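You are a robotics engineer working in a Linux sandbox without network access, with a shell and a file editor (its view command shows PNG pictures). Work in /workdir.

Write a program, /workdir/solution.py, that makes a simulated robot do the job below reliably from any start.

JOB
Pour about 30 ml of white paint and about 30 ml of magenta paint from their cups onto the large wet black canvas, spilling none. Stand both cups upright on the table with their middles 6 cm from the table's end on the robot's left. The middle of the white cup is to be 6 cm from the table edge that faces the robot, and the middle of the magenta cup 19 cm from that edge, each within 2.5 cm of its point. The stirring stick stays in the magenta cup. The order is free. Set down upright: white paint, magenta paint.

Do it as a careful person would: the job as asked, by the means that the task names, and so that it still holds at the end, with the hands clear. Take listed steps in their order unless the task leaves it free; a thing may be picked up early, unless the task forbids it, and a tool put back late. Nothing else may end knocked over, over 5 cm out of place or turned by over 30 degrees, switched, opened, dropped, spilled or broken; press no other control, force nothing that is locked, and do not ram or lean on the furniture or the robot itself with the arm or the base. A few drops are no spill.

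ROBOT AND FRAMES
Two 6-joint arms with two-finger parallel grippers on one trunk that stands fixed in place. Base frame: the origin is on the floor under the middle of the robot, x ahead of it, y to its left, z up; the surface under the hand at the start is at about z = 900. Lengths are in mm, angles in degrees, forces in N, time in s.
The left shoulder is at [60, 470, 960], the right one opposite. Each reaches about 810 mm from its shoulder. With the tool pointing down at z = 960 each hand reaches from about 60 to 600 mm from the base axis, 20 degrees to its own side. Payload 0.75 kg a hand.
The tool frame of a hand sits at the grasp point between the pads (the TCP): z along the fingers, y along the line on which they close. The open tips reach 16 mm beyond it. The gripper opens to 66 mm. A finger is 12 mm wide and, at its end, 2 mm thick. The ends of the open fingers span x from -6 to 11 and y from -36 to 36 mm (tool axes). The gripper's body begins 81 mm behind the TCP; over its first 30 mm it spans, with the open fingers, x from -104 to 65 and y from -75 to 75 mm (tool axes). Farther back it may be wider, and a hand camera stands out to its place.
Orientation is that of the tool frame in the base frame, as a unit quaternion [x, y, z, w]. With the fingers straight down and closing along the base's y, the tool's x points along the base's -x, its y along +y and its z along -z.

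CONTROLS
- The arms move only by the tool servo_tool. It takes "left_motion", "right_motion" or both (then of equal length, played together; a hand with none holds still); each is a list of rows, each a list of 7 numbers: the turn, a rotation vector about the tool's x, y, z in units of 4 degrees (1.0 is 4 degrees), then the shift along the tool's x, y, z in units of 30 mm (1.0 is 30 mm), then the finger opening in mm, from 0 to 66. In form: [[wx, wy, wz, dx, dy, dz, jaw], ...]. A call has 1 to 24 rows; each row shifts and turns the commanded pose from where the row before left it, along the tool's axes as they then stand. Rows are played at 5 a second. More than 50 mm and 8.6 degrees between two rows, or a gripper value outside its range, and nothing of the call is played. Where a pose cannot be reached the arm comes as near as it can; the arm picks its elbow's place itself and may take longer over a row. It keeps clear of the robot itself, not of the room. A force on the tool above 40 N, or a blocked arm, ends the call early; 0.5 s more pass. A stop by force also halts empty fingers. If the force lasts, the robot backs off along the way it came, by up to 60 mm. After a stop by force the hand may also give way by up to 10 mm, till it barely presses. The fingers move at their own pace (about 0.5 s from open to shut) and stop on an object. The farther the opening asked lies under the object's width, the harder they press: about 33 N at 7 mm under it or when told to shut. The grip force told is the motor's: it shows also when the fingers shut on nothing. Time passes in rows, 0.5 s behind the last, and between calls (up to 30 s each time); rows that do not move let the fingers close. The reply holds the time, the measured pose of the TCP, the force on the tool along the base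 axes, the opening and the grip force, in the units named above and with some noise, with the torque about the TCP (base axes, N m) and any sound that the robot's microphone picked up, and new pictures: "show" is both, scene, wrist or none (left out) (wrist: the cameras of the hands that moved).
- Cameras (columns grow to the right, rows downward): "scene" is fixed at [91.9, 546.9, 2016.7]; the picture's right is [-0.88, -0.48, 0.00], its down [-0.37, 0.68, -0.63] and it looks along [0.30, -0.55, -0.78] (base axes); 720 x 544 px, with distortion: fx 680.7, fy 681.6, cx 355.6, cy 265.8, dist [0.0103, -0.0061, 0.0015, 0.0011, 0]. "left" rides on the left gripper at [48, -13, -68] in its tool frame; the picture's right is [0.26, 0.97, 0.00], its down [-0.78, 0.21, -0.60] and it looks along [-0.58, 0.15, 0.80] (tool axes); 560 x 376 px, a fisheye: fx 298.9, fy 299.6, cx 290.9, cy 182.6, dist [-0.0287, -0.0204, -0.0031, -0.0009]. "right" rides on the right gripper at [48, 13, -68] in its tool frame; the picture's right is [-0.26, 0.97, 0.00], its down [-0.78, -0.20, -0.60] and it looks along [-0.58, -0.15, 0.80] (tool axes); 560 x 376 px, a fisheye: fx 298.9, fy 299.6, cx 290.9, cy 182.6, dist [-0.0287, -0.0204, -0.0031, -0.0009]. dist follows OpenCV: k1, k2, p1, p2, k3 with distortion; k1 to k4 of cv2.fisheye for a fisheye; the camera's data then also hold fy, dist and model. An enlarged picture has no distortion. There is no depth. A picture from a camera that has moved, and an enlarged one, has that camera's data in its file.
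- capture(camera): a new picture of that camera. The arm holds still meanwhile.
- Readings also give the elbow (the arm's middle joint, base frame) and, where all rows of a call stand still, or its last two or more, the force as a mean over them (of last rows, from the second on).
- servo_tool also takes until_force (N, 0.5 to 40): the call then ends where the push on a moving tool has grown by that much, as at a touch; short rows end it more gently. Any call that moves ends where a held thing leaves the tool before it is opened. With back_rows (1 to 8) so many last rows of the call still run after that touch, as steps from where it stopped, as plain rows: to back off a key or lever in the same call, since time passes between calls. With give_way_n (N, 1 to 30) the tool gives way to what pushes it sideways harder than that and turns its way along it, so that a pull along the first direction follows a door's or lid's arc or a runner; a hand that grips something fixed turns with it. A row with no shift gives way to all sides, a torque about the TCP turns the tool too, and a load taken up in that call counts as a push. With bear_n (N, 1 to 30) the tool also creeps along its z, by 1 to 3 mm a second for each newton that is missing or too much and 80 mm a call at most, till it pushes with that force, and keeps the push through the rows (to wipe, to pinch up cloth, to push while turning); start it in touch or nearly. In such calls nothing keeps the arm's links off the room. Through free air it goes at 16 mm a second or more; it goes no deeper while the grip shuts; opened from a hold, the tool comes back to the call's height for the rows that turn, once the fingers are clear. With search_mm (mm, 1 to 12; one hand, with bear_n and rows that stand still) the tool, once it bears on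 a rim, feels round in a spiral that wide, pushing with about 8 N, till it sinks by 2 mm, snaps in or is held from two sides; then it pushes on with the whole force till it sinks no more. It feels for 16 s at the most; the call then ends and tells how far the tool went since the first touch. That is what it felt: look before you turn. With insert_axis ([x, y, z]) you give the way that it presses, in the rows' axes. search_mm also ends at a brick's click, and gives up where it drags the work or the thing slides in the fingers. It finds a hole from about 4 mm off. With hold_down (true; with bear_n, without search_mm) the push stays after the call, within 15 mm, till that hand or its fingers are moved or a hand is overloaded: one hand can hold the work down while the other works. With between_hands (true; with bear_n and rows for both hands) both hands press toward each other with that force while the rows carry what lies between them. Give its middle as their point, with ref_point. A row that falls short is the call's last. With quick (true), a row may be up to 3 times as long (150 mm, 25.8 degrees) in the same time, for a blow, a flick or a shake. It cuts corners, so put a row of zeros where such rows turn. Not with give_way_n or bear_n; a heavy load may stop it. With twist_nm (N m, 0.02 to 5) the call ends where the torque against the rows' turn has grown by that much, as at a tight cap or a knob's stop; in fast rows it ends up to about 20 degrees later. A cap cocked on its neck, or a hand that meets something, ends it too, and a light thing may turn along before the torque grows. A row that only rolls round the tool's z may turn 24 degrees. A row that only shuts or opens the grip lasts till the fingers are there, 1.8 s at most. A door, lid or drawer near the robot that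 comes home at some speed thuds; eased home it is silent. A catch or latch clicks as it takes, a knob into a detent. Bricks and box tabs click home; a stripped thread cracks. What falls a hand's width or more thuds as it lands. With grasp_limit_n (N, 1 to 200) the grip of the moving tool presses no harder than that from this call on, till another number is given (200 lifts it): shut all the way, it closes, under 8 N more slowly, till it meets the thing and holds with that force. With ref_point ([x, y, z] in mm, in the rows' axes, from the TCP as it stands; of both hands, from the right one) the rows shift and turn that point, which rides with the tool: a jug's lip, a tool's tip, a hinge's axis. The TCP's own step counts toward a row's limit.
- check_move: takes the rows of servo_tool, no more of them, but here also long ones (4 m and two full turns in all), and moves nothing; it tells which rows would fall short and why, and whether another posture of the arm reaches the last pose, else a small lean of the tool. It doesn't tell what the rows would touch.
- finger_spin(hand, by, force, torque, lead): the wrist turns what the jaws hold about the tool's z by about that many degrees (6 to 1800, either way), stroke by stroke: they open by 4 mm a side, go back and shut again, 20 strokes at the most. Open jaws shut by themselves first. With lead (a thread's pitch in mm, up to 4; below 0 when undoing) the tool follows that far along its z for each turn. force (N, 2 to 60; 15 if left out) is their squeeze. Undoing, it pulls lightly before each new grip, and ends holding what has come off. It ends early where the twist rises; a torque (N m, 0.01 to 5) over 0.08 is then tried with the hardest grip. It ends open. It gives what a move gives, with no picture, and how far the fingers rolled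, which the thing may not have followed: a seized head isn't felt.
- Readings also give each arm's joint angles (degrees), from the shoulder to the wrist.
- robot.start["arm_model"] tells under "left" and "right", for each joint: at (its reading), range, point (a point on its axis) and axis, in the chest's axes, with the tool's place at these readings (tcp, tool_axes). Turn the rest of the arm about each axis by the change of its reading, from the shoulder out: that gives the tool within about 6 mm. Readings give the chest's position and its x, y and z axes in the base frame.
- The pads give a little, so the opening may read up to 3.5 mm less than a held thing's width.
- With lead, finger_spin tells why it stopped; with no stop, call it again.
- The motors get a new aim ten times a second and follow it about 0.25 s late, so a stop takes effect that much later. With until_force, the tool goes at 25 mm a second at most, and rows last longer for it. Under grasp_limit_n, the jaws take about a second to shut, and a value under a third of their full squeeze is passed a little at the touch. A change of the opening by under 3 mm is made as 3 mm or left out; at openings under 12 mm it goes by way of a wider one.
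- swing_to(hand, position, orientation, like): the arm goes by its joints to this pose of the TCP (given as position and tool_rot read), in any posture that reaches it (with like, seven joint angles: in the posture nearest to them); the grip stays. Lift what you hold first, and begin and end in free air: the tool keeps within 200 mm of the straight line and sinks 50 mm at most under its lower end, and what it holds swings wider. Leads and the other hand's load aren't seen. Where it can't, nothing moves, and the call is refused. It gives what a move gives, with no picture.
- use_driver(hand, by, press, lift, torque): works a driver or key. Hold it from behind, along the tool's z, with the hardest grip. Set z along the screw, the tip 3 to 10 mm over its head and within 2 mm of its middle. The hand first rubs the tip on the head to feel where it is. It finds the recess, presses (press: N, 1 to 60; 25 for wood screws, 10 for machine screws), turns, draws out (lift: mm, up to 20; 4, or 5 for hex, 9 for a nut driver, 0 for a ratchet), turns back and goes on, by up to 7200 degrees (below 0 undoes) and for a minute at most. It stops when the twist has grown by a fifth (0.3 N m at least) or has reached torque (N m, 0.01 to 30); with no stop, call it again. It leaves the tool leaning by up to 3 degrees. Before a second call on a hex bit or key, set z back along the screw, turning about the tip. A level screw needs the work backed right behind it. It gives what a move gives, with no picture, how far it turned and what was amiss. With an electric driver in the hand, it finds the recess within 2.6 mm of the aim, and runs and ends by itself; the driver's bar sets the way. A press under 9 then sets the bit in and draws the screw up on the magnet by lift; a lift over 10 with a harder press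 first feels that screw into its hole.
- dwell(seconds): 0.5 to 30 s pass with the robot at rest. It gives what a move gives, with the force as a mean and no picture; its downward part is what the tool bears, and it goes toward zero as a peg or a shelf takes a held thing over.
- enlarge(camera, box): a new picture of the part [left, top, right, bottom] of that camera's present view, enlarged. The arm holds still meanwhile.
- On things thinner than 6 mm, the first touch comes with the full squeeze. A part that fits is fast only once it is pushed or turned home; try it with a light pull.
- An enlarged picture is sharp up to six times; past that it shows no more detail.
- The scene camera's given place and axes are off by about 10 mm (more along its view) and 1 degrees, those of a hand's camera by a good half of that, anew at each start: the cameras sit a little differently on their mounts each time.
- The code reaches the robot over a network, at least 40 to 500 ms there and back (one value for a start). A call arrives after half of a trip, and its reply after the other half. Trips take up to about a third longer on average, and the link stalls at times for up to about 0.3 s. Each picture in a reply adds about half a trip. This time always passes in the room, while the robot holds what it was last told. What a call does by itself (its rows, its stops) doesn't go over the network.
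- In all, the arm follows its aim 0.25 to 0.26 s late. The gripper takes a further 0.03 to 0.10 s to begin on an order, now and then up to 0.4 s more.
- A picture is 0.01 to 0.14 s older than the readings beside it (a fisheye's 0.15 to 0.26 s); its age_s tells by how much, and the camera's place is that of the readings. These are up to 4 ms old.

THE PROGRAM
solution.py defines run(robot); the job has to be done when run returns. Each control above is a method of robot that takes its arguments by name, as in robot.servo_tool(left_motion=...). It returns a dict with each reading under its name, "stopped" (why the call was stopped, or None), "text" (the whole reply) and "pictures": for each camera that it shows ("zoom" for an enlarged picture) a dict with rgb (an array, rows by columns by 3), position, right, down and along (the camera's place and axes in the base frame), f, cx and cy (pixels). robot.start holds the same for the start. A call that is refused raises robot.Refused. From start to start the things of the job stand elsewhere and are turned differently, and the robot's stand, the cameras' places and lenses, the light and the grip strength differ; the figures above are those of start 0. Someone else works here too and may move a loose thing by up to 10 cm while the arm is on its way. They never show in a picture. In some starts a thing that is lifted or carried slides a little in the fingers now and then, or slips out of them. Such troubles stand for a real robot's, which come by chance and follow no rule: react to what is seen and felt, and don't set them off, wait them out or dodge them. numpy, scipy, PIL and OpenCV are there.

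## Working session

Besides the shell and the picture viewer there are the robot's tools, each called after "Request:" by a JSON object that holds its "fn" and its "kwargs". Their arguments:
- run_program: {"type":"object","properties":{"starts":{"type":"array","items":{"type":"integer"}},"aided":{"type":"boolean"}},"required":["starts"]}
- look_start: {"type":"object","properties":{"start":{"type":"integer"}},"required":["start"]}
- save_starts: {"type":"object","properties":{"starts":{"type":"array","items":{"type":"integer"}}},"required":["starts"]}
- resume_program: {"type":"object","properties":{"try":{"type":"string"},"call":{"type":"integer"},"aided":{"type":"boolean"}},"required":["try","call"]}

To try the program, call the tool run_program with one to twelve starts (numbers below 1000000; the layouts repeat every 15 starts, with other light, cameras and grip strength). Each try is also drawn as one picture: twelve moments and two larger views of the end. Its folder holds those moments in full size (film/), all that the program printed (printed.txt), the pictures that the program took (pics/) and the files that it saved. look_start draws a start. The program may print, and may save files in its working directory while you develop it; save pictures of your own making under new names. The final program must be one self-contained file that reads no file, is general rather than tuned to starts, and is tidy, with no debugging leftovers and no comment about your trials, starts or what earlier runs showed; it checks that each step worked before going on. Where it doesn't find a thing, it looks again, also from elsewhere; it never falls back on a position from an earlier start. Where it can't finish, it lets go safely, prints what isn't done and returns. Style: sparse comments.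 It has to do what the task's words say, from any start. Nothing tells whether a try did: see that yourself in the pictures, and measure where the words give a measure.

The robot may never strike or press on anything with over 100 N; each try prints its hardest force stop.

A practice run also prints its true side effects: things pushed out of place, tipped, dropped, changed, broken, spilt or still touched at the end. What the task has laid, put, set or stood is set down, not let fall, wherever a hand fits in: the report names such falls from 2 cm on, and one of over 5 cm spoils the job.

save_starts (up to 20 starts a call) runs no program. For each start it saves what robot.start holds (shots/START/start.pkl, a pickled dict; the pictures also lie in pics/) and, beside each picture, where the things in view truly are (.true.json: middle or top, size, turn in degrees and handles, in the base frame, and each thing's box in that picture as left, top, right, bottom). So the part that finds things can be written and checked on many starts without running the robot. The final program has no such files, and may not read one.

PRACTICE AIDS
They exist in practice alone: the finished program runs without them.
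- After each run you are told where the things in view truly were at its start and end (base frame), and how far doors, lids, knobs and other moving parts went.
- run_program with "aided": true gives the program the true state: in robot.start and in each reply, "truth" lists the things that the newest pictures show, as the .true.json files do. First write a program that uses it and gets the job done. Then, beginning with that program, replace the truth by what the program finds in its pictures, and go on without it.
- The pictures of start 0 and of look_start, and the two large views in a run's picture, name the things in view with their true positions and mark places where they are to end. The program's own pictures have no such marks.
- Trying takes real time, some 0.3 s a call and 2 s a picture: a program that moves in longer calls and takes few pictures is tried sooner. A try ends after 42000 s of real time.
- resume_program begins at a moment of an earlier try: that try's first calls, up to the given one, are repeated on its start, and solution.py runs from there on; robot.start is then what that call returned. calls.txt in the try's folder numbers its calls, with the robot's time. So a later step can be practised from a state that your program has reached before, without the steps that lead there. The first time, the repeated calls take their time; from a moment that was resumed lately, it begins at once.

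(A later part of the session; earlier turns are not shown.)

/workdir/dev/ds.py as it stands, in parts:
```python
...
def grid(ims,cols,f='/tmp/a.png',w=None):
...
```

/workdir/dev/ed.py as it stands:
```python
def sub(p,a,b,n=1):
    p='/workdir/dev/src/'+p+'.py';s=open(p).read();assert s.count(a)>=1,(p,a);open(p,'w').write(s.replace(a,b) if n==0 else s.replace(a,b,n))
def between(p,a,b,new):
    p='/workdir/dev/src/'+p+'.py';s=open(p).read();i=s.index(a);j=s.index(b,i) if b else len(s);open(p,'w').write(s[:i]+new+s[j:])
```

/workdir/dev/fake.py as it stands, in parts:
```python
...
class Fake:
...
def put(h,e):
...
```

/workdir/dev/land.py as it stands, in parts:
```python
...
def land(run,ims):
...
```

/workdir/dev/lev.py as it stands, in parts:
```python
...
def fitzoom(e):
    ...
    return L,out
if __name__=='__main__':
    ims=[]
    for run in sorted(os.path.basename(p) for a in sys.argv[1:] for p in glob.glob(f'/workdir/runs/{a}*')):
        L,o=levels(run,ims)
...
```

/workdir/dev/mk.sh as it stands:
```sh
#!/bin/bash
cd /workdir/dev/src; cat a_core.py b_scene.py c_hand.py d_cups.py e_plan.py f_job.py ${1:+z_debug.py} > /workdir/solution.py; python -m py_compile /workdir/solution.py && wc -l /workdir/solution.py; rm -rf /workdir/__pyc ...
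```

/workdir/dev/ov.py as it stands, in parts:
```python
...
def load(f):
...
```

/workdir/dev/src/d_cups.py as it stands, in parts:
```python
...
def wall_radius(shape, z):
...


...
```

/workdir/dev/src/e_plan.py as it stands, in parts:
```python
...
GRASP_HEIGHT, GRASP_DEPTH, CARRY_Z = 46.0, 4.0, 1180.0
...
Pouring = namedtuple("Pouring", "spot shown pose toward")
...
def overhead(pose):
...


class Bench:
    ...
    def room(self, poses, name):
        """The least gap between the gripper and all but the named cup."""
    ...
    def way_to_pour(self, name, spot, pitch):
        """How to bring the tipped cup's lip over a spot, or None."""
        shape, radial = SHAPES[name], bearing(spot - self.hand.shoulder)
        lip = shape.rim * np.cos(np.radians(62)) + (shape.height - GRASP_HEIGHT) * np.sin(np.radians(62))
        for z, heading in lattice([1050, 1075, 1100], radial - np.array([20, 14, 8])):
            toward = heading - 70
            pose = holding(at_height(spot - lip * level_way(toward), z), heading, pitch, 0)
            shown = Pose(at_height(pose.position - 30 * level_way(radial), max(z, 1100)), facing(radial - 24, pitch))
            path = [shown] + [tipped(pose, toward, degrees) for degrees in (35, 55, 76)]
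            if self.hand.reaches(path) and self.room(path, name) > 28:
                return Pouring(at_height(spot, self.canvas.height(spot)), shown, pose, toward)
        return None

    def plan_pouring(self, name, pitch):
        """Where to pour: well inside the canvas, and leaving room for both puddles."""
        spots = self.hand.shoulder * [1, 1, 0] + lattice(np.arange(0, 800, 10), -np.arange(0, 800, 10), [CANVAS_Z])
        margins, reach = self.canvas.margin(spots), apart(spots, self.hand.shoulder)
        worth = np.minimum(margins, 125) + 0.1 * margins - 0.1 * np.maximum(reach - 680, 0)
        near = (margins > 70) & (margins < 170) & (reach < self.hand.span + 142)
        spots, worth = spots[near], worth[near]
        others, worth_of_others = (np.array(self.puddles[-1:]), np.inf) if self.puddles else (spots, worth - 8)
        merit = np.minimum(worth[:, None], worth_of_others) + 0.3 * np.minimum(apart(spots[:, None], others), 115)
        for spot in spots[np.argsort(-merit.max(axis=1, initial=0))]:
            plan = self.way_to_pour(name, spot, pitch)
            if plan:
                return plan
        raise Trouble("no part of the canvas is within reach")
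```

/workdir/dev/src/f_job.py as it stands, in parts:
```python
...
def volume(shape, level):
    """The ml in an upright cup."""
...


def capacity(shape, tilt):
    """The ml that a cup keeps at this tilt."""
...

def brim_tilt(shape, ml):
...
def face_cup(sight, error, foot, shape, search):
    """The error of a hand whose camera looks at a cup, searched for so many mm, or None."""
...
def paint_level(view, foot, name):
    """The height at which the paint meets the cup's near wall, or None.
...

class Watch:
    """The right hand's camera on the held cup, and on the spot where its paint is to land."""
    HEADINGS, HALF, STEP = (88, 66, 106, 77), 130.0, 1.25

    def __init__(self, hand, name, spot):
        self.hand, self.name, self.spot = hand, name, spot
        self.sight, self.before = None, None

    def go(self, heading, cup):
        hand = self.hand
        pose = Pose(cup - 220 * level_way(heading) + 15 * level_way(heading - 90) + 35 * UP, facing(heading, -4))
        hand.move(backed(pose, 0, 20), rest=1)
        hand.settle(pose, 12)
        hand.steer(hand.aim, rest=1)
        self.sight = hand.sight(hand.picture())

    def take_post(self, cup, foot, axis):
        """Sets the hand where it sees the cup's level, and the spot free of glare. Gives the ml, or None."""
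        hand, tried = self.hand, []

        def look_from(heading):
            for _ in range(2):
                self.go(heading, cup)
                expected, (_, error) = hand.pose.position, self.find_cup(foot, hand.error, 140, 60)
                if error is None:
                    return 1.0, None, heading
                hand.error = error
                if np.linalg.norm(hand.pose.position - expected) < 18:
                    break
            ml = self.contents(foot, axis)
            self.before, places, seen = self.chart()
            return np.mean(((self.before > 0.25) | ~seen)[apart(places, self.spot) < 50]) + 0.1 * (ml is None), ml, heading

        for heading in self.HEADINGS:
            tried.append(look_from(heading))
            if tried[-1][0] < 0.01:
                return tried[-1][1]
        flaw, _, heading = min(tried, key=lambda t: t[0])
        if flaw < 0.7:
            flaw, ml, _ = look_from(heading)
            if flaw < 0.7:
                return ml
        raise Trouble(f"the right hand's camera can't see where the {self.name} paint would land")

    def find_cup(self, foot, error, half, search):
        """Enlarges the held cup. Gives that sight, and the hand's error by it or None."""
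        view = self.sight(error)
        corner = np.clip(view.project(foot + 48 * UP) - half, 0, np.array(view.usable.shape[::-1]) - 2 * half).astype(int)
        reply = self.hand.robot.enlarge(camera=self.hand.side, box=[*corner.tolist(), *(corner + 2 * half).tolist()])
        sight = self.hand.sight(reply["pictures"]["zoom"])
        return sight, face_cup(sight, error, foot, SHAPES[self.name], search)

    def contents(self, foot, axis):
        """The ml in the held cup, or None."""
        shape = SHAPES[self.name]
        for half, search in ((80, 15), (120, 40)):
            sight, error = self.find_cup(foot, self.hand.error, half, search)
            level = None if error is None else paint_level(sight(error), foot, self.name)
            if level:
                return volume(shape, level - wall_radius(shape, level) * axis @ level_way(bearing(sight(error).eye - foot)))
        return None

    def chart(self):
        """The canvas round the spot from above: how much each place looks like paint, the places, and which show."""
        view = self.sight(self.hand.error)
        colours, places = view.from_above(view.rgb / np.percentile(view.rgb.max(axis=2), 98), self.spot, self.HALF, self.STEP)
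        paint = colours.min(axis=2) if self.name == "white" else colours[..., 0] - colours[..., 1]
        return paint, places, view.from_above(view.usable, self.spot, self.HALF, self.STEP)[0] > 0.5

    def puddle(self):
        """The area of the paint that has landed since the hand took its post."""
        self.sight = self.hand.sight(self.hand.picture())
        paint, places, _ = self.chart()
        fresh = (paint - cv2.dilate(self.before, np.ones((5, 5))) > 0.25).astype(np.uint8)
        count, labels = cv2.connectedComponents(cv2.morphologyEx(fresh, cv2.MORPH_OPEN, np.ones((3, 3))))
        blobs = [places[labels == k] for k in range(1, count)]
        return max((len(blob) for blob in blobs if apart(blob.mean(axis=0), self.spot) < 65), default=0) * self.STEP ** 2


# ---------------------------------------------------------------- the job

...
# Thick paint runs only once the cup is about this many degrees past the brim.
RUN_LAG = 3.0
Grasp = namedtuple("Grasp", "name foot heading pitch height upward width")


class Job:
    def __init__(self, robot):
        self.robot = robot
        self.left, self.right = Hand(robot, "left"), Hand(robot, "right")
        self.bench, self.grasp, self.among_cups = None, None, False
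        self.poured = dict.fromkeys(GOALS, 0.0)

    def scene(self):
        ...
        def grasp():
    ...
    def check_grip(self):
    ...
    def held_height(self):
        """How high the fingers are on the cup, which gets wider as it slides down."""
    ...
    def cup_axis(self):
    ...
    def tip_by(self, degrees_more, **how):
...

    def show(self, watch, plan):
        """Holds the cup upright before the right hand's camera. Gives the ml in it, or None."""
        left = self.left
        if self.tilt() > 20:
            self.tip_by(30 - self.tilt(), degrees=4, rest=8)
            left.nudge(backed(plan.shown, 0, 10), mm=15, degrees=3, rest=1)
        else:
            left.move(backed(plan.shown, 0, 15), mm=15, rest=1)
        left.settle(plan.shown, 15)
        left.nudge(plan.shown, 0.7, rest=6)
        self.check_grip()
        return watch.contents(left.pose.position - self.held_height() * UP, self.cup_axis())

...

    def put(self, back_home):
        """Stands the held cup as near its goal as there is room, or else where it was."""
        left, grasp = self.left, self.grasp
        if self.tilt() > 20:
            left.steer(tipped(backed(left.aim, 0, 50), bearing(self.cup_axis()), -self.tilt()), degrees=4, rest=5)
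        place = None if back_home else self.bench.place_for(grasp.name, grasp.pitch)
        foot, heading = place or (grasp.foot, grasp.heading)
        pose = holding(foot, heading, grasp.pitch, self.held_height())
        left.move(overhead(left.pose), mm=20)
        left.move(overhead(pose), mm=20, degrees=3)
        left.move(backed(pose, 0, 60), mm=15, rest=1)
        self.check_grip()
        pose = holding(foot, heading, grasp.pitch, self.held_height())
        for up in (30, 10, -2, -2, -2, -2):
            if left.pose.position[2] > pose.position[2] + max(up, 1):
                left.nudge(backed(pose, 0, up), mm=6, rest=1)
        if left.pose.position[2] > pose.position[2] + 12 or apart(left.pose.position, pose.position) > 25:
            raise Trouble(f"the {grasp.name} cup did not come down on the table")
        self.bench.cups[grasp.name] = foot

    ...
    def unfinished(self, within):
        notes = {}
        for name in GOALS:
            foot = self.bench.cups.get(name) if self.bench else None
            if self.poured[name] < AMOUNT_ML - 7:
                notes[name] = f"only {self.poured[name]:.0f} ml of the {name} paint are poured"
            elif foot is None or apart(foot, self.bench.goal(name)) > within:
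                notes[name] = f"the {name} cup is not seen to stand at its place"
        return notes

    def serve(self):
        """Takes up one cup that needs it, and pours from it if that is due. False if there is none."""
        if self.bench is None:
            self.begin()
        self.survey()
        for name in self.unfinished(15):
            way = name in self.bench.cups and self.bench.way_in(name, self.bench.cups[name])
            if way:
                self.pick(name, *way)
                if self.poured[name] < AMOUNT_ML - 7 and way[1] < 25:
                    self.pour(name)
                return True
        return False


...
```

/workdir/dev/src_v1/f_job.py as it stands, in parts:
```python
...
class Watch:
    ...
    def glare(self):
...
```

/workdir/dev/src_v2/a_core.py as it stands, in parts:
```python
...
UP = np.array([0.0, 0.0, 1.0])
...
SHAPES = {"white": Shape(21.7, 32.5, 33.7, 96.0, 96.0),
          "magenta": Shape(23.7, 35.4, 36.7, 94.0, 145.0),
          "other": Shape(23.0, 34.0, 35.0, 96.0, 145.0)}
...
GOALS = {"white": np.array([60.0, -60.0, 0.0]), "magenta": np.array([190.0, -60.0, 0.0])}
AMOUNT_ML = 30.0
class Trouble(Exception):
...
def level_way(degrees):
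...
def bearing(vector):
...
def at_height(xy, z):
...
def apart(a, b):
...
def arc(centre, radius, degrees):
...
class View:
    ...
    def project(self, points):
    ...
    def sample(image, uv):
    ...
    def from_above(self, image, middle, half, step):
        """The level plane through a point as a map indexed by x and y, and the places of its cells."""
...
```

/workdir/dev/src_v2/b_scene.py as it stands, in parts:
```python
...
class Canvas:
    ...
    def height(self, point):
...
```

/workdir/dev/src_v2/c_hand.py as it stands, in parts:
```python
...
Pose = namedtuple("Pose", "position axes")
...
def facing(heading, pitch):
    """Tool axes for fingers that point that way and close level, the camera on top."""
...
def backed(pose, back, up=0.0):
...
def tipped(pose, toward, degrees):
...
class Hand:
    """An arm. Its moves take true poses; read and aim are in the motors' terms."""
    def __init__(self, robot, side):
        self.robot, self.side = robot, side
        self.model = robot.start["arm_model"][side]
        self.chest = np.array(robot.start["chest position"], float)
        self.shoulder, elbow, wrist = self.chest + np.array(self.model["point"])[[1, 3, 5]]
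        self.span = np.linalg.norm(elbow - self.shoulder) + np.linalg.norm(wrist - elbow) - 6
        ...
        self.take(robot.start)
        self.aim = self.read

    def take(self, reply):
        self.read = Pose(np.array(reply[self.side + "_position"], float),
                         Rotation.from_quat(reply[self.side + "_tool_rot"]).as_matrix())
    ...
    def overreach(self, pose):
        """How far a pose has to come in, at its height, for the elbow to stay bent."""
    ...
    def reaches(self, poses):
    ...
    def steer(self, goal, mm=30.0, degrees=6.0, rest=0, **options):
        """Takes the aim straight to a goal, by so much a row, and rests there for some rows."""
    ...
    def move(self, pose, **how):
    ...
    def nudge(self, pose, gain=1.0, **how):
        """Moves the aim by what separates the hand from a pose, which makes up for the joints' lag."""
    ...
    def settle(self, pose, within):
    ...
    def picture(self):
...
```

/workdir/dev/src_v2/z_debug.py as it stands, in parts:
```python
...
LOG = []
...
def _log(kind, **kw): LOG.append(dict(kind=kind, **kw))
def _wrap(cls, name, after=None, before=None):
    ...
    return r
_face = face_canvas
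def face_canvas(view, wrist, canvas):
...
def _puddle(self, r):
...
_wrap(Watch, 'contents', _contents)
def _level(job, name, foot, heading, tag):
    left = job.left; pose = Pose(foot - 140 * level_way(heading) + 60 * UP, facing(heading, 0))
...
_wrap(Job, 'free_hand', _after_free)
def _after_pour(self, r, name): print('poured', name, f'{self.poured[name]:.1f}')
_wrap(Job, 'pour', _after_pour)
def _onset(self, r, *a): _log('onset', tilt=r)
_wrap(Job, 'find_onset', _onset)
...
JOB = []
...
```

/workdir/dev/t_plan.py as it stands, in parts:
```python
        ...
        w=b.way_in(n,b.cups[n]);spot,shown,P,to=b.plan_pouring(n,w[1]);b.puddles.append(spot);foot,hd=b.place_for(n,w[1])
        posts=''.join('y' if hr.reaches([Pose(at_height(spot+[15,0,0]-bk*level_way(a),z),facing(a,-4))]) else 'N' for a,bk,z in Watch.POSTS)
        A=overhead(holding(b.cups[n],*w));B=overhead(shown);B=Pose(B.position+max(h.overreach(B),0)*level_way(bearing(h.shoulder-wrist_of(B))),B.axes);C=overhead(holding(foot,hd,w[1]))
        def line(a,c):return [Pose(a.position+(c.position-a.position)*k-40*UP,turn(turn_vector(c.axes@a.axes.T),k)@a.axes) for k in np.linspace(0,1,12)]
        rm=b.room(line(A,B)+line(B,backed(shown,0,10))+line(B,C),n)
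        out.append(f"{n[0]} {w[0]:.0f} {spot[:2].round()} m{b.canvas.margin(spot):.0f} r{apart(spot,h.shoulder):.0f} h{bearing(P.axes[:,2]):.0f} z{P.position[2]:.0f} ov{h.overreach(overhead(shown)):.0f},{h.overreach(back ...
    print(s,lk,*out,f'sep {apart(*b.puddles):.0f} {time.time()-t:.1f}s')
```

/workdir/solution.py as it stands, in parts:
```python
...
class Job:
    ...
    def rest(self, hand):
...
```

View /tmp/a.png

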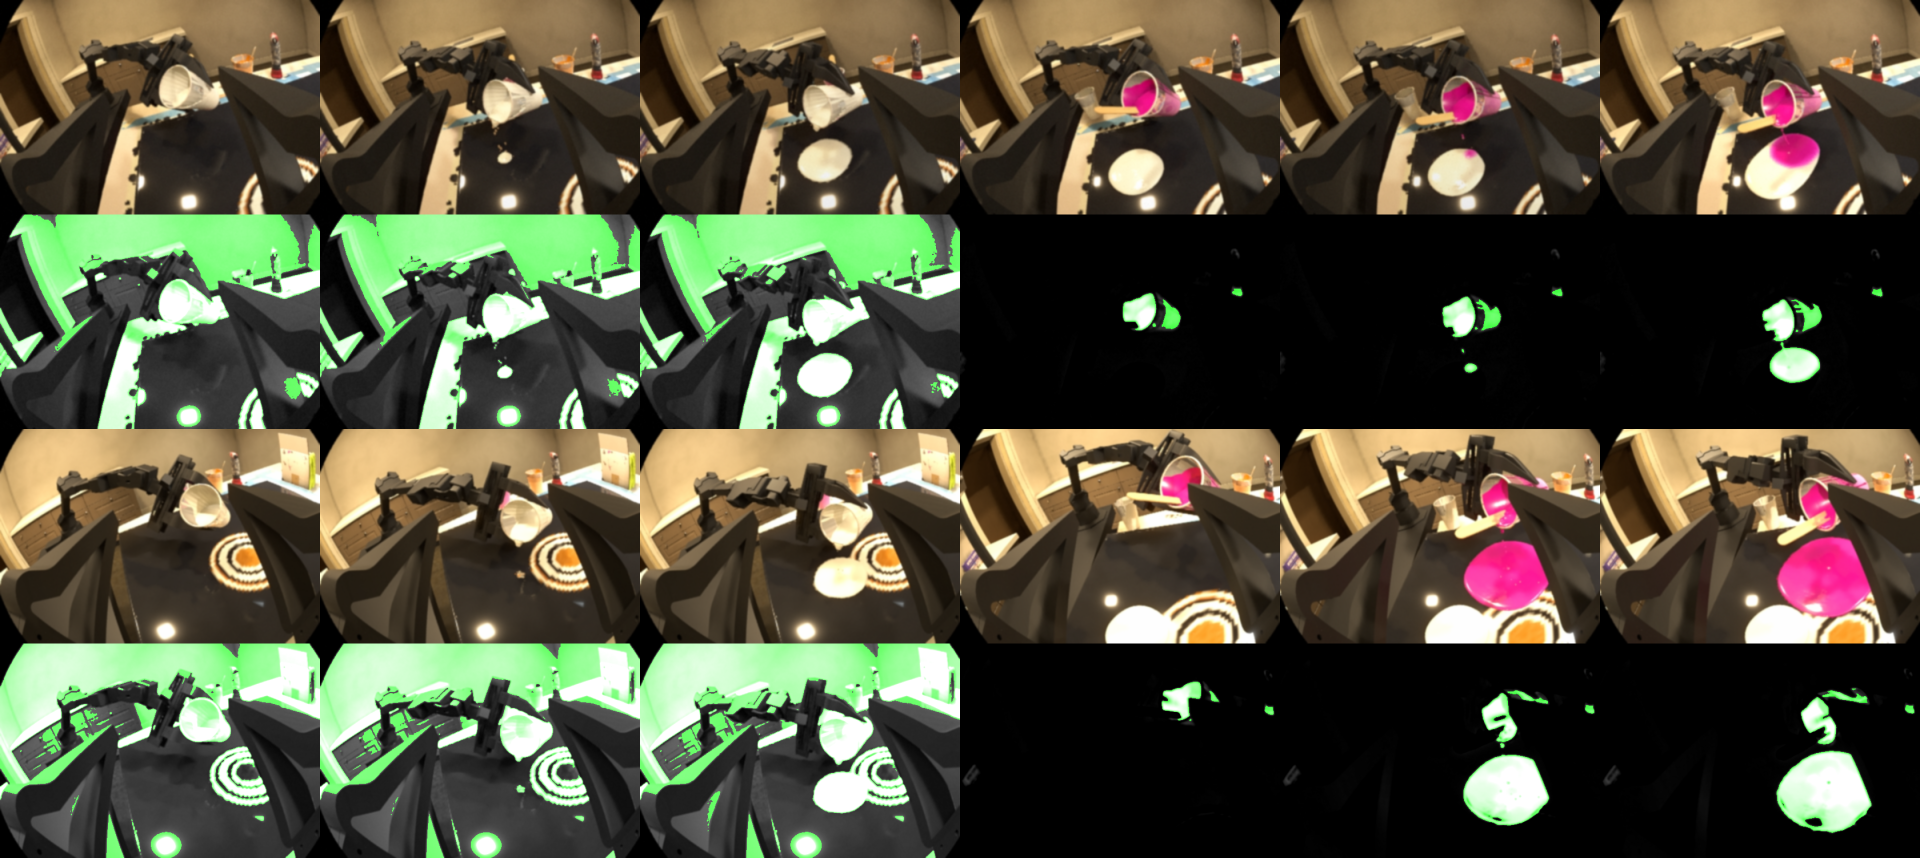

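```bash
cd /workdir/dev && cat > /tmp/e4.py <<'EOF'
import sys; sys.path.insert(0,'/workdir/dev')
from ed import *
between('f_job','class Watch','# ---------------------------------------------------------------- the job','''class Watch:
    """The right hand's camera on the held cup, and on the spot where its paint is to land."""
    HEADINGS, HALF, STEP = (88, 66, 106, 77), 130.0, 1.25

    def __init__(self, hand, name, spot):
        self.hand, self.name, self.spot = hand, name, spot
        self.sight, self.before = None, None

    def go(self, heading, cup):
        hand = self.hand
        pose = Pose(cup.middle - 220 * level_way(heading) + 15 * level_way(heading - 90) + 35 * UP, facing(heading, -4))
        hand.move(backed(pose, 0, 20), rest=1)
        hand.settle(pose, 12)
        hand.steer(hand.aim, rest=3)
        self.sight = hand.sight(hand.picture())

    def look_from(self, heading, cup):
        """Gives how poor the view from there is, and the ml in the cup or None."""
        hand = self.hand
        for _ in range(2):
            self.go(heading, cup)
            expected, (_, error) = hand.pose.position, self.find_cup(cup, 140, 60)
            if error is None:
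                return np.inf, None
            hand.error = error
            if np.linalg.norm(hand.pose.position - expected) < 18:
                break
        ml, (paint, places) = self.contents(cup), self.chart()
        return np.mean(paint[apart(places, self.spot) < 45] > 1) + 0.3 * (ml is None), ml

    def take_post(self, cup):
        """Sets the hand where it sees the paint in the cup, and the spot free of glare. Gives the ml, or None."""
        flaws = {}
        for heading in self.HEADINGS:
            flaws[heading], ml = self.look_from(heading, cup)
            if flaws[heading] < 0.01:
                return ml
        flaw, ml = self.look_from(min(flaws, key=flaws.get), cup)
        if ml is None and flaw > 0.5:
            raise Trouble(f"the right hand's camera gets no view of the {self.name} paint")
        return ml

    def find_cup(self, cup, half, search):
        """Enlarges the held cup. Gives that sight, and the hand's error by it or None."""
        hand, view = self.hand, self.sight(self.hand.error)
        corner = np.clip(view.project(cup.middle) - half, 0, np.array(view.usable.shape[::-1]) - 2 * half).astype(int)
        reply = hand.robot.enlarge(camera=hand.side, box=[*corner.tolist(), *(corner + 2 * half).tolist()])
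        sight = hand.sight(reply["pictures"]["zoom"])
        return sight, face_cup(sight, hand.error, cup.foot, SHAPES[self.name], search)

    def contents(self, cup):
        """The ml in the held cup, or None."""
        shape = SHAPES[self.name]
        for half, search in ((85, 20), (120, 40)):
            sight, error = self.find_cup(cup, half, search)
            level = None if error is None else paint_level(sight(error), cup.foot, self.name)
            if level:
                lean = cup.axis @ level_way(bearing(sight(error).eye - cup.foot))
                return volume(shape, level - lean * wall_radius(shape, level))
        return None

    def chart(self):
        """The canvas round the spot from above: over 1 where it looks like paint or is hidden. Also the places."""
        view = self.sight(self.hand.error)
        colours = view.rgb / np.percentile(view.rgb.max(axis=2), 98)
        paint = colours.min(axis=2) / 0.25 if self.name == "white" else colours @ np.float32([1, -2, 1]) / 0.3
        return view.from_above(np.where(view.usable > 0, paint, np.float32(2)), self.spot, self.HALF, self.STEP)

    def puddle(self, radius):
        """The area of the paint that has landed near the spot since the first call."""
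        self.sight = self.hand.sight(self.hand.picture())
        paint, places = self.chart()
        if self.before is None:
            self.before = cv2.dilate(paint, np.ones((5, 5)))
        fresh = cv2.morphologyEx((paint - self.before > 1).astype(np.uint8), cv2.MORPH_OPEN, np.ones((3, 3)))
        # The cup itself shows beyond the spot.
        middle = self.spot - 15 * level_way(bearing(self.hand.pose.axes[:, 2]))
        return fresh[apart(places, middle) < radius].sum() * self.STEP ** 2


''')
sub('f_job','''Grasp = namedtuple("Grasp", "name foot heading pitch height upward width")
''','''Grasp = namedtuple("Grasp", "name foot heading pitch height upward width")
HeldCup = namedtuple("HeldCup", "foot middle axis")
''')
sub('f_job','''        self.poured = dict.fromkeys(GOALS, 0.0)
''','''        self.poured, self.filled = dict.fromkeys(GOALS, 0.0), {}
''')
between('f_job','    def show(self','    def put(self','''    def show(self, plan):
        """Holds the cup upright before the right hand's camera, till its paint lies level."""
        left = self.left
        if self.tilt() > 20:
            self.tip_by(30 - self.tilt(), degrees=4, rest=8)
            left.nudge(backed(plan.shown, 0, 10), mm=15, degrees=3, rest=1)
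        else:
            left.move(backed(plan.shown, 0, 15), mm=15, rest=1)
        left.settle(plan.shown, 15)
        left.nudge(plan.shown, 0.7, rest=20)
        self.check_grip()
        foot = left.pose.position - self.held_height() * UP - GRASP_DEPTH * level_way(bearing(left.pose.axes[:, 2]))
        return HeldCup(foot, foot + 48 * UP, self.cup_axis())

    def tip(self, plan, tilt):
        """Brings the cup's lip over the spot, and up to a tilt at which nothing runs yet."""
        pose = tipped(plan.pose, plan.toward, min(40, tilt - 4))
        self.left.nudge(backed(pose, 0, 25), mm=15, degrees=3, rest=1)
        self.left.settle(pose, 10)
        self.tip_by(tilt - self.tilt() - 1, degrees=2, rest=3)

    def let_run(self, tilt):
        """Tilts slowly this far, and waits for the paint to stop running. Gives the tilt reached."""
        for _ in range(8):
            if self.tilt() < min(tilt, STEEPEST) - 0.3:
                self.tip_by(min(tilt - self.tilt(), STEEPEST - self.tilt(), 4), degrees=0.2, rest=2)
        self.left.steer(self.left.aim, rest=23)
        return self.tilt()

    def find_onset(self, watch, last):
        """Tilts by degrees till paint lands. Gives the tilt at which it began to run, or None."""
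        watch.puddle(65)
        for _ in range(30):
            self.tip_by(1, rest=7)
            area = watch.puddle(65)
            if area > 40:
                return self.tilt() - min(area / 900, 1.2)
            if self.tilt() > last:
                break
        return None

    def plan_pouring(self, name):
        bench, found = self.bench, self.scene()
        if found:
            corner, canvas = found
            canvas.middle += bench.corner - corner
            if apart(canvas.middle, bench.canvas.middle) > 30:
                bench.canvas = canvas
        return bench.plan_pouring(name, self.grasp.pitch)

    def pour(self, name):
        """Tilts the cup past the onset by as much as holds the amount, and tops up by the level in the cup."""
        shape, plan = SHAPES[name], self.plan_pouring(name)
        watch = Watch(self.right, name, plan.spot)
        self.left.move(overhead(plan.shown), mm=20, degrees=3)
        if not self.right.error.any():
            self.right.error[3:] = self.left.error[3:]
        seen = watch.take_post(self.show(plan))
        if seen:
            self.poured[name] = self.filled.setdefault(name, seen + self.poured[name]) - seen
        earlier = self.poured[name]
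        if earlier > ENOUGH_ML:
            return
        self.tip(plan, brim_tilt(shape, seen) - 3 if seen else 46)
        self.bench.puddles.append(plan.spot)
        onset = self.find_onset(watch, brim_tilt(shape, seen) + 7.5 if seen else 66)
        full = seen or capacity(shape, (onset or self.tilt()) - RUN_LAG)

        def span(ml):
            """The tilt that lies between a cup's onset and so many ml poured in all."""
            return brim_tilt(shape, full - (ml - earlier)) - brim_tilt(shape, full)

        self.poured[name] = (earlier + AMOUNT_ML) / 2
        tilt = onset + span(AMOUNT_ML) if onset else self.tilt()
        for top_up in range(3):
            if top_up:
                self.tip(plan, tilt - 2)
                tilt += span(AMOUNT_ML - 1) - span(self.poured[name])
            tilt = self.let_run(tilt)
            cup = self.show(plan)
            left_over, area = seen and watch.contents(cup), watch.puddle(110)
            if left_over and (full - left_over > 15 or area < POOL_AREA):
                self.poured[name] = earlier + full - left_over
            elif onset and area < POOL_AREA:
                self.poured[name] = earlier + area / POOL_AREA * 15
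            else:
                self.poured[name] = AMOUNT_ML
            if self.poured[name] > ENOUGH_ML:
                break

''')
sub('f_job','''RUN_LAG = 3.0
''','''RUN_LAG, STEEPEST = 3.0, 79.0
# A pour counts as done from so many ml on. Half a pour covers about this area.
ENOUGH_ML, POOL_AREA = 24.5, 4200.0
''')
sub('f_job','''            if self.poured[name] < AMOUNT_ML - 7:
''','''            if self.poured[name] <= ENOUGH_ML:
''')
sub('f_job','if self.poured[name] < AMOUNT_ML - 7 and way[1] < 25','if self.poured[name] <= ENOUGH_ML and way[1] < 25')
between('e_plan',"            shown = Pose(","    def plan_pouring",'''            for back, up in ((65, 1100), (65, 1135), (30, 1100)):
                shown = Pose(at_height(pose.position - back * level_way(radial), up), facing(radial - 24, pitch))
                path = [shown] + [tipped(pose, toward, degrees) for degrees in (35, 55, 76)]
                if self.room(path, name) > 28 and self.hand.reaches(path):
                    return Pouring(at_height(spot, self.canvas.height(spot)), shown, pose, toward)
        return None

''')
sub('c_hand','''                self.aim = self.read
                raise''','''                self.aim = self.read
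                # Friction in a stretched arm reads as a large force.
                self.span -= 12 * (self.overreach(self.read) > -40)
                raise''')
# debug
between('z_debug','_face = face_canvas','def _level(','''def _puddle(self, r, radius):
    J = JOB[0]; _log('puddle', name=self.name, spot=self.spot, area=r, tilt=J.tilt(), t=J.left.reply['clock'], w=J.left.width)
_wrap(Watch, 'puddle', _puddle)
def _sight(self, r, picture, *a): self.raw = picture
_wrap(Hand, 'sight', _sight)
def _find(self, r, cup, half, search):
    _log('find', name=self.name, zoom=self.hand.raw, cup=tuple(cup), read=tuple(self.hand.read), error0=self.hand.error.copy(), error=r[1], half=half, t=JOB[0].left.reply['clock'])
_wrap(Watch, 'find_cup', _find)
def _contents(self, r, cup): _log('ml', name=self.name, ml=r); print('contents', self.name, r and round(r, 1))
_wrap(Watch, 'contents', _contents)
_wrap(Watch, 'look_from', lambda self, r, heading, cup: print('post', heading, f'{r[0]:.3f}', self.hand.error))
_wrap(Job, 'let_run', lambda self, r, tilt: (_log('run', tilt=r), print(f'ran to {r:.1f} of {tilt:.1f}')))
''')
sub('z_debug',"def _onset(self, r, *a): _log('onset', tilt=r)","def _onset(self, r, watch, last): _log('onset', tilt=r); print('onset', r and round(r, 1), f'brim {last - 7.5:.1f}')")
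sub('z_debug',"def _after_pour(self, r, name): print('poured', name, f'{self.poured[name]:.1f}')","def _after_pour(self, r, name): print('poured', name, f'{self.poured[name]:.1f}', 'area', [e['area'] for e in LOG if e['kind'] == 'puddle'][-1:])")
EOF
python /tmp/e4.py && ./mk.sh d && python - <<'EOF'
import re
s=open('/workdir/dev/t_plan.py').read()
s=s.replace("Pose(at_height(spot+[15,0,0]-bk*level_way(a),z),facing(a,-4))]) else 'N' for a,bk,z in Watch.POSTS","Pose(shown.position-220*level_way(a)+15*level_way(a-90)+35*UP,facing(a,-4))]) else 'N' for a in Watch.HEADINGS")
s=s.replace("z{P.position[2]:.0f} ov","z{P.position[2]:.0f} sh{apart(shown.position,P.position):.0f},{shown.position[2]:.0f} ov")
open('/workdir/dev/t_plan.py','w').write(s)
EOF
cd /workdir/dev; python t_plan.py
```

```text
1197 /workdir/solution.py
0 yyyyy w -70 [ 520. -110.] m116 r740 h-66 z1050 sh30,1100 ov14,-2 room25 yyNy put0 | m -70 [600. -30.] m125 r736 h-57 z1050 sh65,1100 ov-24,-40 room63 yyNy put0 | sep 113 0.5s
1 yyyyy w -70 [ 420. -170.] m120 r734 h-75 z1050 sh65,1100 ov-26,-42 room50 yyyy put0 | m -70 [ 520. -110.] m127 r740 h-66 z1050 sh65,1100 ov-20,-36 room84 yyNy put0 | sep 117 0.5s
2 yyyyy w -70 [ 480. -140.] m115 r741 h-69 z1050 sh65,1100 ov-19,-36 room38 yyyy put0 | m -70 [ 430. -170.] m130 r739 h-74 z1050 sh65,1100 ov-21,-37 room72 yyyy put0 | sep 58 0.5s
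3 yyyyy w -50 [ 370. -200.] m117 r738 h-79 z1050 sh65,1100 ov-22,-38 room60 yyyy put0 | m -70 [ 450. -160.] m125 r741 h-72 z1050 sh65,1100 ov-19,-36 room59 yyyy put0 | sep 89 0.5s
4 yyyyy w -70 [ 380. -190.] m134 r733 h-78 z1050 sh65,1100 ov-26,-43 room41 yyyy put0 | m -70 [440. -90.] m156 r677 h-70 z1050 sh65,1100 ov-81,-97 room32 yyyy put0 | sep 117 0.6s
5 yyyNy w -50 [ 490. -130.] m124 r738 h-68 z1050 sh65,1100 ov-22,-38 room82 yyNy put0 | m -70 [ 390. -190.] m125 r738 h-77 z1050 sh65,1100 ov-22,-38 room45 yyyy put0 | sep 117 0.5s
6 yyyyy w -85 [ 520. -110.] m124 r740 h-66 z1050 sh30,1100 ov14,-2 room16 yyNy put0 | m -70 [ 410. -110.] m131 r677 h-73 z1050 sh65,1100 ov-80,-96 room33 yyyy put0 | sep 110 0.6s
7 yyyyy w -70 [ 400. -180.] m136 r734 h-76 z1050 sh65,1100 ov-26,-43 room41 yyyy put0 | m -70 [460. -80.] m161 r680 h-68 z1050 sh65,1100 ov-78,-94 room39 yyyy put0 | sep 117 0.8s
8 yyyyy w -70 [550. -80.] m122 r737 h-62 z1050 sh65,1135 ov-23,-23 room25 yyNy put0 | m -70 [ 450. -100.] m126 r691 h-76 z1050 sh65,1100 ov-62,-78 room73 yyyy put0 | sep 102 0.5s
9 yyyNy w -70 [580. -40.] m136 r728 h-52 z1050 sh65,1100 ov-37,-54 room20 yyNy put0 | m -70 [460. -80.] m164 r680 h-68 z1050 sh65,1100 ov-77,-94 room47 yyyy put0 | sep 126 0.5s
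10 yyyyy w -80 [ 480. -140.] m124 r741 h-69 z1050 sh65,1100 ov-19,-36 room38 yyyy put0 | m -70 [540. -40.] m129 r700 h-67 z1050 sh65,1100 ov-52,-69 room73 yyNy put0 | sep 117 0.5s
11 yyyyy w -75 [ 520. -110.] m120 r740 h-66 z1050 sh30,1100 ov14,-2 room22 yyNy put0 | m -70 [ 530. -100.] m123 r739 h-64 z1050 sh65,1100 ov-21,-38 room88 yyNy put0 | sep 14 0.5s
12 yyyyy w -70 [ 450. -160.] m129 r741 h-72 z1050 sh65,1100 ov-19,-36 room41 yyyy put0 | m -70 [490. -50.] m142 r675 h-70 z1075 sh65,1100 ov-77,-93 room4 yyNy put0 | sep 117 0.6s
13 yyyyy w -90 [ 520. -110.] m108 r740 h-66 z1050 sh30,1100 ov14,-2 room16 yyNy put0 | m -70 [ 470. -140.] m124 r735 h-70 z1050 sh65,1100 ov-25,-41 room78 yyyy put0 | sep 58 0.5s
14 yyyyy w -55 [ 490. -130.] m112 r738 h-62 z1050 sh65,1100 ov-28,-44 room17 yyNy put0 | m -70 [ 440. -160.] m129 r736 h-73 z1050 sh65,1100 ov-24,-41 room53 yyyy put0 | sep 58 0.5s
```

```bash
cd /workdir/dev && cat > /tmp/e5.py <<'EOF'
import sys; sys.path.insert(0,'/workdir/dev')
from ed import *
between('f_job','    def pour(self, name):','    def put(self','''    def pour(self, name):
        """Tilts the cup past the onset by as much as holds the amount, and tops up by the level in the cup."""
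        shape, plan = SHAPES[name], self.plan_pouring(name)
        watch = Watch(self.right, name, plan.spot)
        if not self.right.error.any():
            self.right.error[3:] = self.left.error[3:]
        self.left.move(overhead(plan.shown), mm=20, degrees=3)
        seen = watch.take_post(self.show(plan))
        if seen:
            self.poured[name] = self.filled.setdefault(name, seen + self.poured[name]) - seen
        earlier, due = self.poured[name], AMOUNT_ML - self.poured[name]
        if earlier > ENOUGH_ML:
            return
        self.tip(plan, brim_tilt(shape, seen) - 3 if seen else 46)
        self.bench.puddles.append(plan.spot)
        onset = self.find_onset(watch, brim_tilt(shape, seen) + 7.5 if seen else 66)
        self.poured[name] += due / 2
        full = seen or capacity(shape, (onset or self.tilt()) - RUN_LAG)
        lag = onset - brim_tilt(shape, full) if onset else RUN_LAG
        tilt = brim_tilt(shape, full - due) + lag if onset else self.tilt()
        for top_up in range(3):
            if top_up:
                self.tip(plan, tilt - 2)
                tilt = brim_tilt(shape, full - due + 1) + lag
            tilt = self.let_run(tilt)
            cup = self.show(plan)
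            kept, area = seen and watch.contents(cup), watch.puddle(110)
            if kept and (full - kept > 15 or area < 15 * AREA_PER_ML):
                gone = full - kept
            elif area < 15 * AREA_PER_ML and (onset or not seen):
                gone = area / AREA_PER_ML
            else:
                gone = full - capacity(shape, tilt - lag)
            self.poured[name], lag = earlier + gone, tilt - brim_tilt(shape, full - gone)
            if self.poured[name] > ENOUGH_ML:
                break

''')
sub('f_job','''# A pour counts as done from so many ml on. Half a pour covers about this area.
ENOUGH_ML, POOL_AREA = 24.5, 4200.0
''','''# A pour counts as done from so many ml on; a ml covers about so many square mm.
ENOUGH_ML, AREA_PER_ML = 24.5, 280.0
''')
sub('f_job','''        bench, found = self.bench, self.scene()
''','''        self.rest(self.right)
        bench, found = self.bench, self.scene()
''')
sub('f_job','left.move(backed(plan.shown, 0, 15), mm=15, rest=1)','left.move(backed(plan.shown, 0, 35), mm=15, rest=1)')
between('f_job','    def go(self, heading, cup):','    def find_cup','''    def look_from(self, post, cup):
        """Gives how poor the view from there is, and the ml in the cup or None."""
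        hand = self.hand
        for _ in range(2):
            hand.move(backed(post, 0, 20), rest=1)
            hand.settle(post, 12)
            hand.steer(hand.aim, rest=3)
            self.sight, expected = hand.sight(hand.picture()), hand.pose.position
            _, error = self.find_cup(cup, 140, 60)
            if error is None:
                return np.inf, None
            hand.error = error
            if np.linalg.norm(hand.pose.position - expected) < 18:
                break
        ml, (paint, places) = self.contents(cup), self.chart()
        return np.mean(paint[apart(places, self.spot) < 45] > 1) + 0.3 * (ml is None), ml

    def take_post(self, cup):
        """Sets the hand where it sees the paint in the cup, and the spot free of glare. Gives the ml, or None."""
        posts = [Pose(cup.middle - 220 * level_way(heading) + 15 * level_way(heading - 90) + 35 * UP, facing(heading, -4))
                 for heading in self.HEADINGS]
        posts, flaws = [post for post in posts if self.hand.reaches([post])] or posts[1:2], []
        for post in posts:
            flaw, ml = self.look_from(post, cup)
            if flaw < 0.01:
                return ml
            flaws.append(flaw)
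        flaw, ml = self.look_from(posts[np.argmin(flaws)], cup)
        if ml is None and flaw > 0.5:
            raise Trouble(f"the right hand's camera gets no view of the {self.name} paint")
        return ml

''')
sub('f_job','(88, 66, 106, 77)','(88, 66, 102, 77)')
sub('z_debug',"lambda self, r, heading, cup: print('post', heading,","lambda self, r, post, cup: print('post', round(bearing(post.axes[:, 2])),")
EOF
python /tmp/e5.py && ./mk.sh d && python -m pyflakes /workdir/solution.py
```

```text
1193 /workdir/solution.py
python3.13: No module named pyflakes
```

```bash
cd /workdir/dev && cat > t_watch.py <<'EOF'
from rp import *
for run in ('014_start26','014_start34'):
    L=pickle.load(open(f'/workdir/runs/{run}/log.pkl','rb'));r=Fake(int(run.split('start')[1])%15);h=Hand(r,'right');done=set()
    for i,e in enumerate(L):
        if e['kind']=='fit':le=e['error']
        if e['kind']=='spot':w=Watch(h,e['name'],e['spot']);o=[]
        if e['kind']=='pic' and e['side']=='right':r.pic=e['pic'];h.read=Pose(*e['read'])
        if e['kind']=='contents':
            r.enlarge=lambda camera,box:{'pictures':{'zoom':e['zoom']}};cup=HeldCup(e['foot'],e['foot']+48*UP,e['axis']);w.sight=h.sight(r.pic)
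            if e['name'] not in done:
                if not h.error.any():h.error[3:]=le[3:]
                h.error=w.find_cup(cup,140,60)[1];done.add(e['name']);p,pl=w.chart();print('flaw',np.mean(p[apart(pl,w.spot)<45]>1))
            else:print(*o)
            print(run,e['name'],h.error,w.contents(cup))
        if e['kind']=='puddle':o.append(f"{e['tilt']:.0f}:{w.puddle(65):.0f}")
EOF
python t_watch.py
```

```text
flaw 0.0
014_start26 white [ 0.2 -0.4 -1.5 35.8  3.4 13.5] 88.07819145223954
46:0 47:0 48:0 49:0 50:0 51:0 52:0 53:0 54:0 55:0 56:0 57:0 58:0 59:0 60:0 61:45 62:734 68:8630
014_start26 white [ 0.2 -0.4 -1.5 35.8  3.4 13.5] 55.08296523337194
flaw 0.0
014_start26 magenta [ 1.7 -0.6 -1.9 36.9 -0.9  6.2] 120.30526292403712
46:0 47:0 48:0 49:0 50:0 51:0 52:0 53:0 54:561 60:5364
014_start26 magenta [ 1.7 -0.6 -1.9 36.9 -0.9  6.2] None
flaw 0.21387997036305262
014_start34 white [ 3.1  2.2  0.2 -7.4 19.8 15.1] 65.50260465242772
46:0 47:0 48:0 49:0 50:0 51:0 52:0 53:0 54:0 55:0 55:0 57:0 58:0 59:0 60:0 61:0 62:89 69:6623
014_start34 white [ 3.1  2.2  0.2 -7.4 19.8 15.1] 44.08300823243851
flaw 0.008644109656705359
014_start34 magenta [ 1.9  4.1 -0.5 -6.3 14.9 10.3] 107.08302702862127
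46:0 47:0 47:0 49:0 50:0 51:0 52:0 53:0 54:28 55:595 56:1683 57:2675 58:3858 59:4947 59:6008 61:6897 61:7505 63:7962 63:8419 65:8884 66:9292 66:9797 67:10056 68:10420 70:10709 71:10953 71:11195 73:11330 80:11581
014_start34 magenta [ 1.9  4.1 -0.5 -6.3 14.9 10.3] 9.9710156007959
```

Request:
{"fn": "run_program", "kwargs": {"starts": [35,46,48]}}

```text
start 35: the program ran to its end; ended at 327 s after 148 calls; force stops 0; side effects: none; picture: runs/015_start35/film.png
truly, at the start (base frame, mm): white paint cup middle [519.0, 252.0, 948.0], turned 5.0 degrees; large wet canvas middle [569.0, -240.0, 908.0], turned -1.0 degrees; island top middle [929.0, -441.0, 881.0], turned 90.0 degrees; magenta paint cup middle [609.0, 216.0, 947.0], turned 90.0 degrees; white-dipped stirring stick middle [389.0, -489.0, 901.0], turned -74.0 degrees; silicone spatula middle [490.0, -604.0, 907.0], turned -8.0 degrees; magenta-dipped stirring stick middle [614.0, 233.0, 971.0], turned 75.0 degrees
truly, at the end (base frame, mm): white paint cup middle [392.0, 228.0, 948.0], turned 0.0 degrees; large wet canvas middle [569.0, -240.0, 908.0], turned -1.0 degrees; island top middle [929.0, -441.0, 881.0], turned 90.0 degrees; magenta paint cup middle [522.0, 224.0, 947.0], turned 96.0 degrees; white-dipped stirring stick middle [389.0, -489.0, 901.0], turned -74.0 degrees; silicone spatula middle [490.0, -604.0, 907.0], turned -8.0 degrees; magenta-dipped stirring stick middle [505.0, 225.0, 970.0], turned 161.0 degrees; navy-dipped stirring stick middle [720.0, -582.0, 971.0], turned -157.0 degrees; measuring jug middle [747.0, -575.0, 962.0], turned -171.0 degrees
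truly, parts that move: torch gas knob turns from 0 (shut) to 90 (open) degrees: 0 at the start, 0 to 0 on the way, 0 at the end; torch igniter button slides from 0 (shut) to 6 (open) mm: -0 at the start, -0 to -0 on the way, -0 at the end
pick white -65.0 15.0
contents white 78.0
post 88 0.062 [-5.1  1.2  0.4  1.4 14.  -7. ]
contents white 79.8
post 66 0.005 [-6.   3.2  0.7 -1.1  8.8  7.4]
onset 59.9 brim 59.5
ran to 67.0 of 66.9
contents white 52.7
poured white 27.1 area [np.float64(9264.0625)]
pick magenta -75.0 15.0
contents magenta 114.6
post 88 0.000 [-5.5  2.3  0.4 -0.5 10.6 -3.2]
onset 54.2 brim 51.6
ran to 61.0 of 61.2
contents magenta 86.6
poured magenta 28.0 area [np.float64(8931.25)]

start 46: the program ran to its end; ended at 343 s after 156 calls; force stops 0; side effects: none; picture: runs/015_start46/film.png
truly, at the start (base frame, mm): white paint cup middle [449.0, 122.0, 948.0], turned 23.0 degrees; large wet canvas middle [609.0, -209.0, 925.0], turned 5.0 degrees; island top middle [879.0, -541.0, 881.0], turned 90.0 degrees; magenta paint cup middle [559.0, 116.0, 947.0], turned 90.0 degrees; white-dipped stirring stick middle [339.0, -589.0, 901.0], turned -75.0 degrees; silicone spatula middle [440.0, -704.0, 907.0], turned -8.0 degrees
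truly, at the end (base frame, mm): white paint cup middle [349.0, 129.0, 948.0], turned 29.0 degrees; large wet canvas middle [609.0, -209.0, 925.0], turned 5.0 degrees; island top middle [879.0, -541.0, 881.0], turned 90.0 degrees; magenta paint cup middle [477.0, 126.0, 947.0], turned 87.0 degrees; white-dipped stirring stick middle [339.0, -589.0, 901.0], turned -75.0 degrees; magenta-dipped stirring stick middle [470.0, 105.0, 978.0], turned -109.0 degrees; silicone spatula middle [440.0, -704.0, 907.0], turned -8.0 degrees; navy-dipped stirring stick middle [670.0, -682.0, 971.0], turned -157.0 degrees; measuring jug middle [697.0, -675.0, 962.0], turned -171.0 degrees
truly, parts that move: torch gas knob turns from 0 (shut) to 90 (open) degrees: 0 at the start, 0 to 0 on the way, 0 at the end; torch igniter button slides from 0 (shut) to 6 (open) mm: -0 at the start, -0 to -0 on the way, -0 at the end
pick white -70.0 15.0
contents white 69.0
post 88 0.000 [-1.2  2.3  0.  -7.8  9.8  1.3]
onset 65.3 brim 62.1
ran to 72.8 of 72.4
contents white None
poured white 31.5 area [np.float64(9087.5)]
pick magenta -70.0 15.0
contents magenta 100.7
post 88 0.000 [-1.8  2.6 -0.2 -7.3 12.7  4.3]
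onset 56.5 brim 55.1
ran to 62.7 of 63.0
contents magenta 78.8
ran to 64.2 of 64.2
contents magenta 74.2
poured magenta 26.5 area [np.float64(9765.625)]

start 48: the program ran to its end; ended at 286 s after 161 calls; force stops 0; side effects: none; picture: runs/015_start48/film.png
truly, at the start (base frame, mm): white paint cup middle [462.0, 138.0, 948.0], turned -26.0 degrees; large wet canvas middle [564.0, -258.0, 925.0], turned 5.0 degrees; island top middle [879.0, -541.0, 881.0], turned 90.0 degrees; magenta paint cup middle [559.0, 116.0, 947.0], turned 90.0 degrees; white-dipped stirring stick middle [339.0, -589.0, 901.0], turned -75.0 degrees; silicone spatula middle [440.0, -704.0, 907.0], turned -8.0 degrees
truly, at the end (base frame, mm): white paint cup middle [347.0, 129.0, 948.0], turned -48.0 degrees; large wet canvas middle [562.0, -256.0, 926.0], turned 5.0 degrees; island top middle [879.0, -541.0, 881.0], turned 90.0 degrees; magenta paint cup middle [477.0, 128.0, 947.0], turned 87.0 degrees; magenta-dipped stirring stick middle [463.0, 135.0, 970.0], turned 153.0 degrees; white-dipped stirring stick middle [339.0, -589.0, 901.0], turned -75.0 degrees; silicone spatula middle [440.0, -704.0, 907.0], turned -8.0 degrees; navy-dipped stirring stick middle [670.0, -682.0, 971.0], turned -157.0 degrees; measuring jug middle [697.0, -675.0, 962.0], turned -171.0 degrees
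truly, parts that move: torch gas knob turns from 0 (shut) to 90 (open) degrees: 0 at the start, 0 to 0 on the way, 0 at the end; torch igniter button slides from 0 (shut) to 6 (open) mm: -0 at the start, -0 to -0 on the way, -0 at the end
pick white -50.0 15.0
contents white 86.5
post 88 0.000 [  3.7  -0.8  -0.5 -14.7  -0.7 -15.5]
onset 63.5 brim 57.8
ran to 70.6 of 70.7
contents white 53.9
poured white 32.6 area [np.float64(9087.5)]
pick magenta -70.0 15.0
contents magenta 99.6
post 88 0.000 [  4.6  -1.1  -0.2 -15.6   0.1 -21.8]
onset 60.1 brim 55.3
ran to 66.7 of 66.6
contents magenta 74.1
poured magenta 25.5 area [np.float64(8575.0)]
```

```bash
cd /workdir/dev && cat > hl.py <<'EOF'
from rp import *
import lev
def unwrap(v,foot,sh,top=76):
    a=bearing(v.eye-foot)+np.linspace(-60,60,150);z=np.arange(top,0,-.2)
    P=np.array([arc(foot+zz*UP,wall_radius(sh,zz)-.3,a)[0] for zz in z]);return v.sample(v.rgb,v.project(P)),z
def tile(v,foot,name,text):
    im,z=unwrap(v,foot,SHAPES[name]);g=cv2.GaussianBlur(np.log(im+8),(0,0),1.5)
    im=np.clip(128+(g-cv2.GaussianBlur(g,(0,0),20))*700,0,255).astype(np.uint8).copy();l=paint_level(v,foot,name)
    for zz in range(10,76,10):cv2.putText(im,str(zz),(0,int((76-zz)*5)+4),0,.35,(0,0,0))
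    if l:cv2.line(im,(135,int((76-l)*5)),(150,int((76-l)*5)),(0,255,0),1)
    cv2.putText(im,f'{text} {l}',(0,12),0,.4,(0,0,255));return im,l
if __name__=='__main__':
  ims=[]
  for run in sorted(os.path.basename(p) for a in sys.argv[1:] for p in glob.glob(f'/workdir/runs/{a}*')):
    L=pickle.load(open(f'/workdir/runs/{run}/log.pkl','rb'));h=Hand(Fake(int(run.split('start')[1])%15),'right');T={};H={n:[] for n in GOALS}
    for i,e in enumerate(L):
        if e['kind']=='level':
            v,q=lev.fitzoom(e);im,l=tile(v,e['foot'],e['name'],f"{run[9:]} T{e['tag']}");ims.append(im);T[e['name'],e['tag']]=l
        if e['kind']=='find' and e['half']<140 and e['error'] is not None:
            h.read=Pose(*e['read']);im,l=tile(h.sight(e['zoom'])(e['error']),e['cup'][0],e['name'],f"{run[9:]} H{e['half']}");ims.append(im);H[e['name']].append(l)
    for n in GOALS:
        a,b=T.get((n,0)),T.get((n,1));print(run,n[0],'table',a,b,a and b and round(volume(SHAPES[n],a)-volume(SHAPES[n],b),1),'held',*H[n])
  grid(ims,13)
EOF
python hl.py 015
```

```text
015_start35 w table 45.75 29.0 34.0 held 45.25 46.0 33.0
015_start35 m table 52.75 43.25 25.4 held 52.75 42.75
015_start46 w table 42.25 26.0 32.0 held 41.0 None None
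015_start46 m table 49.0 38.5 27.1 held 48.5 39.25 37.5
015_start48 w table 49.75 35.0 31.3 held 49.0 33.5
015_start48 m table 50.5 39.75 28.1 held 47.75 37.25
```

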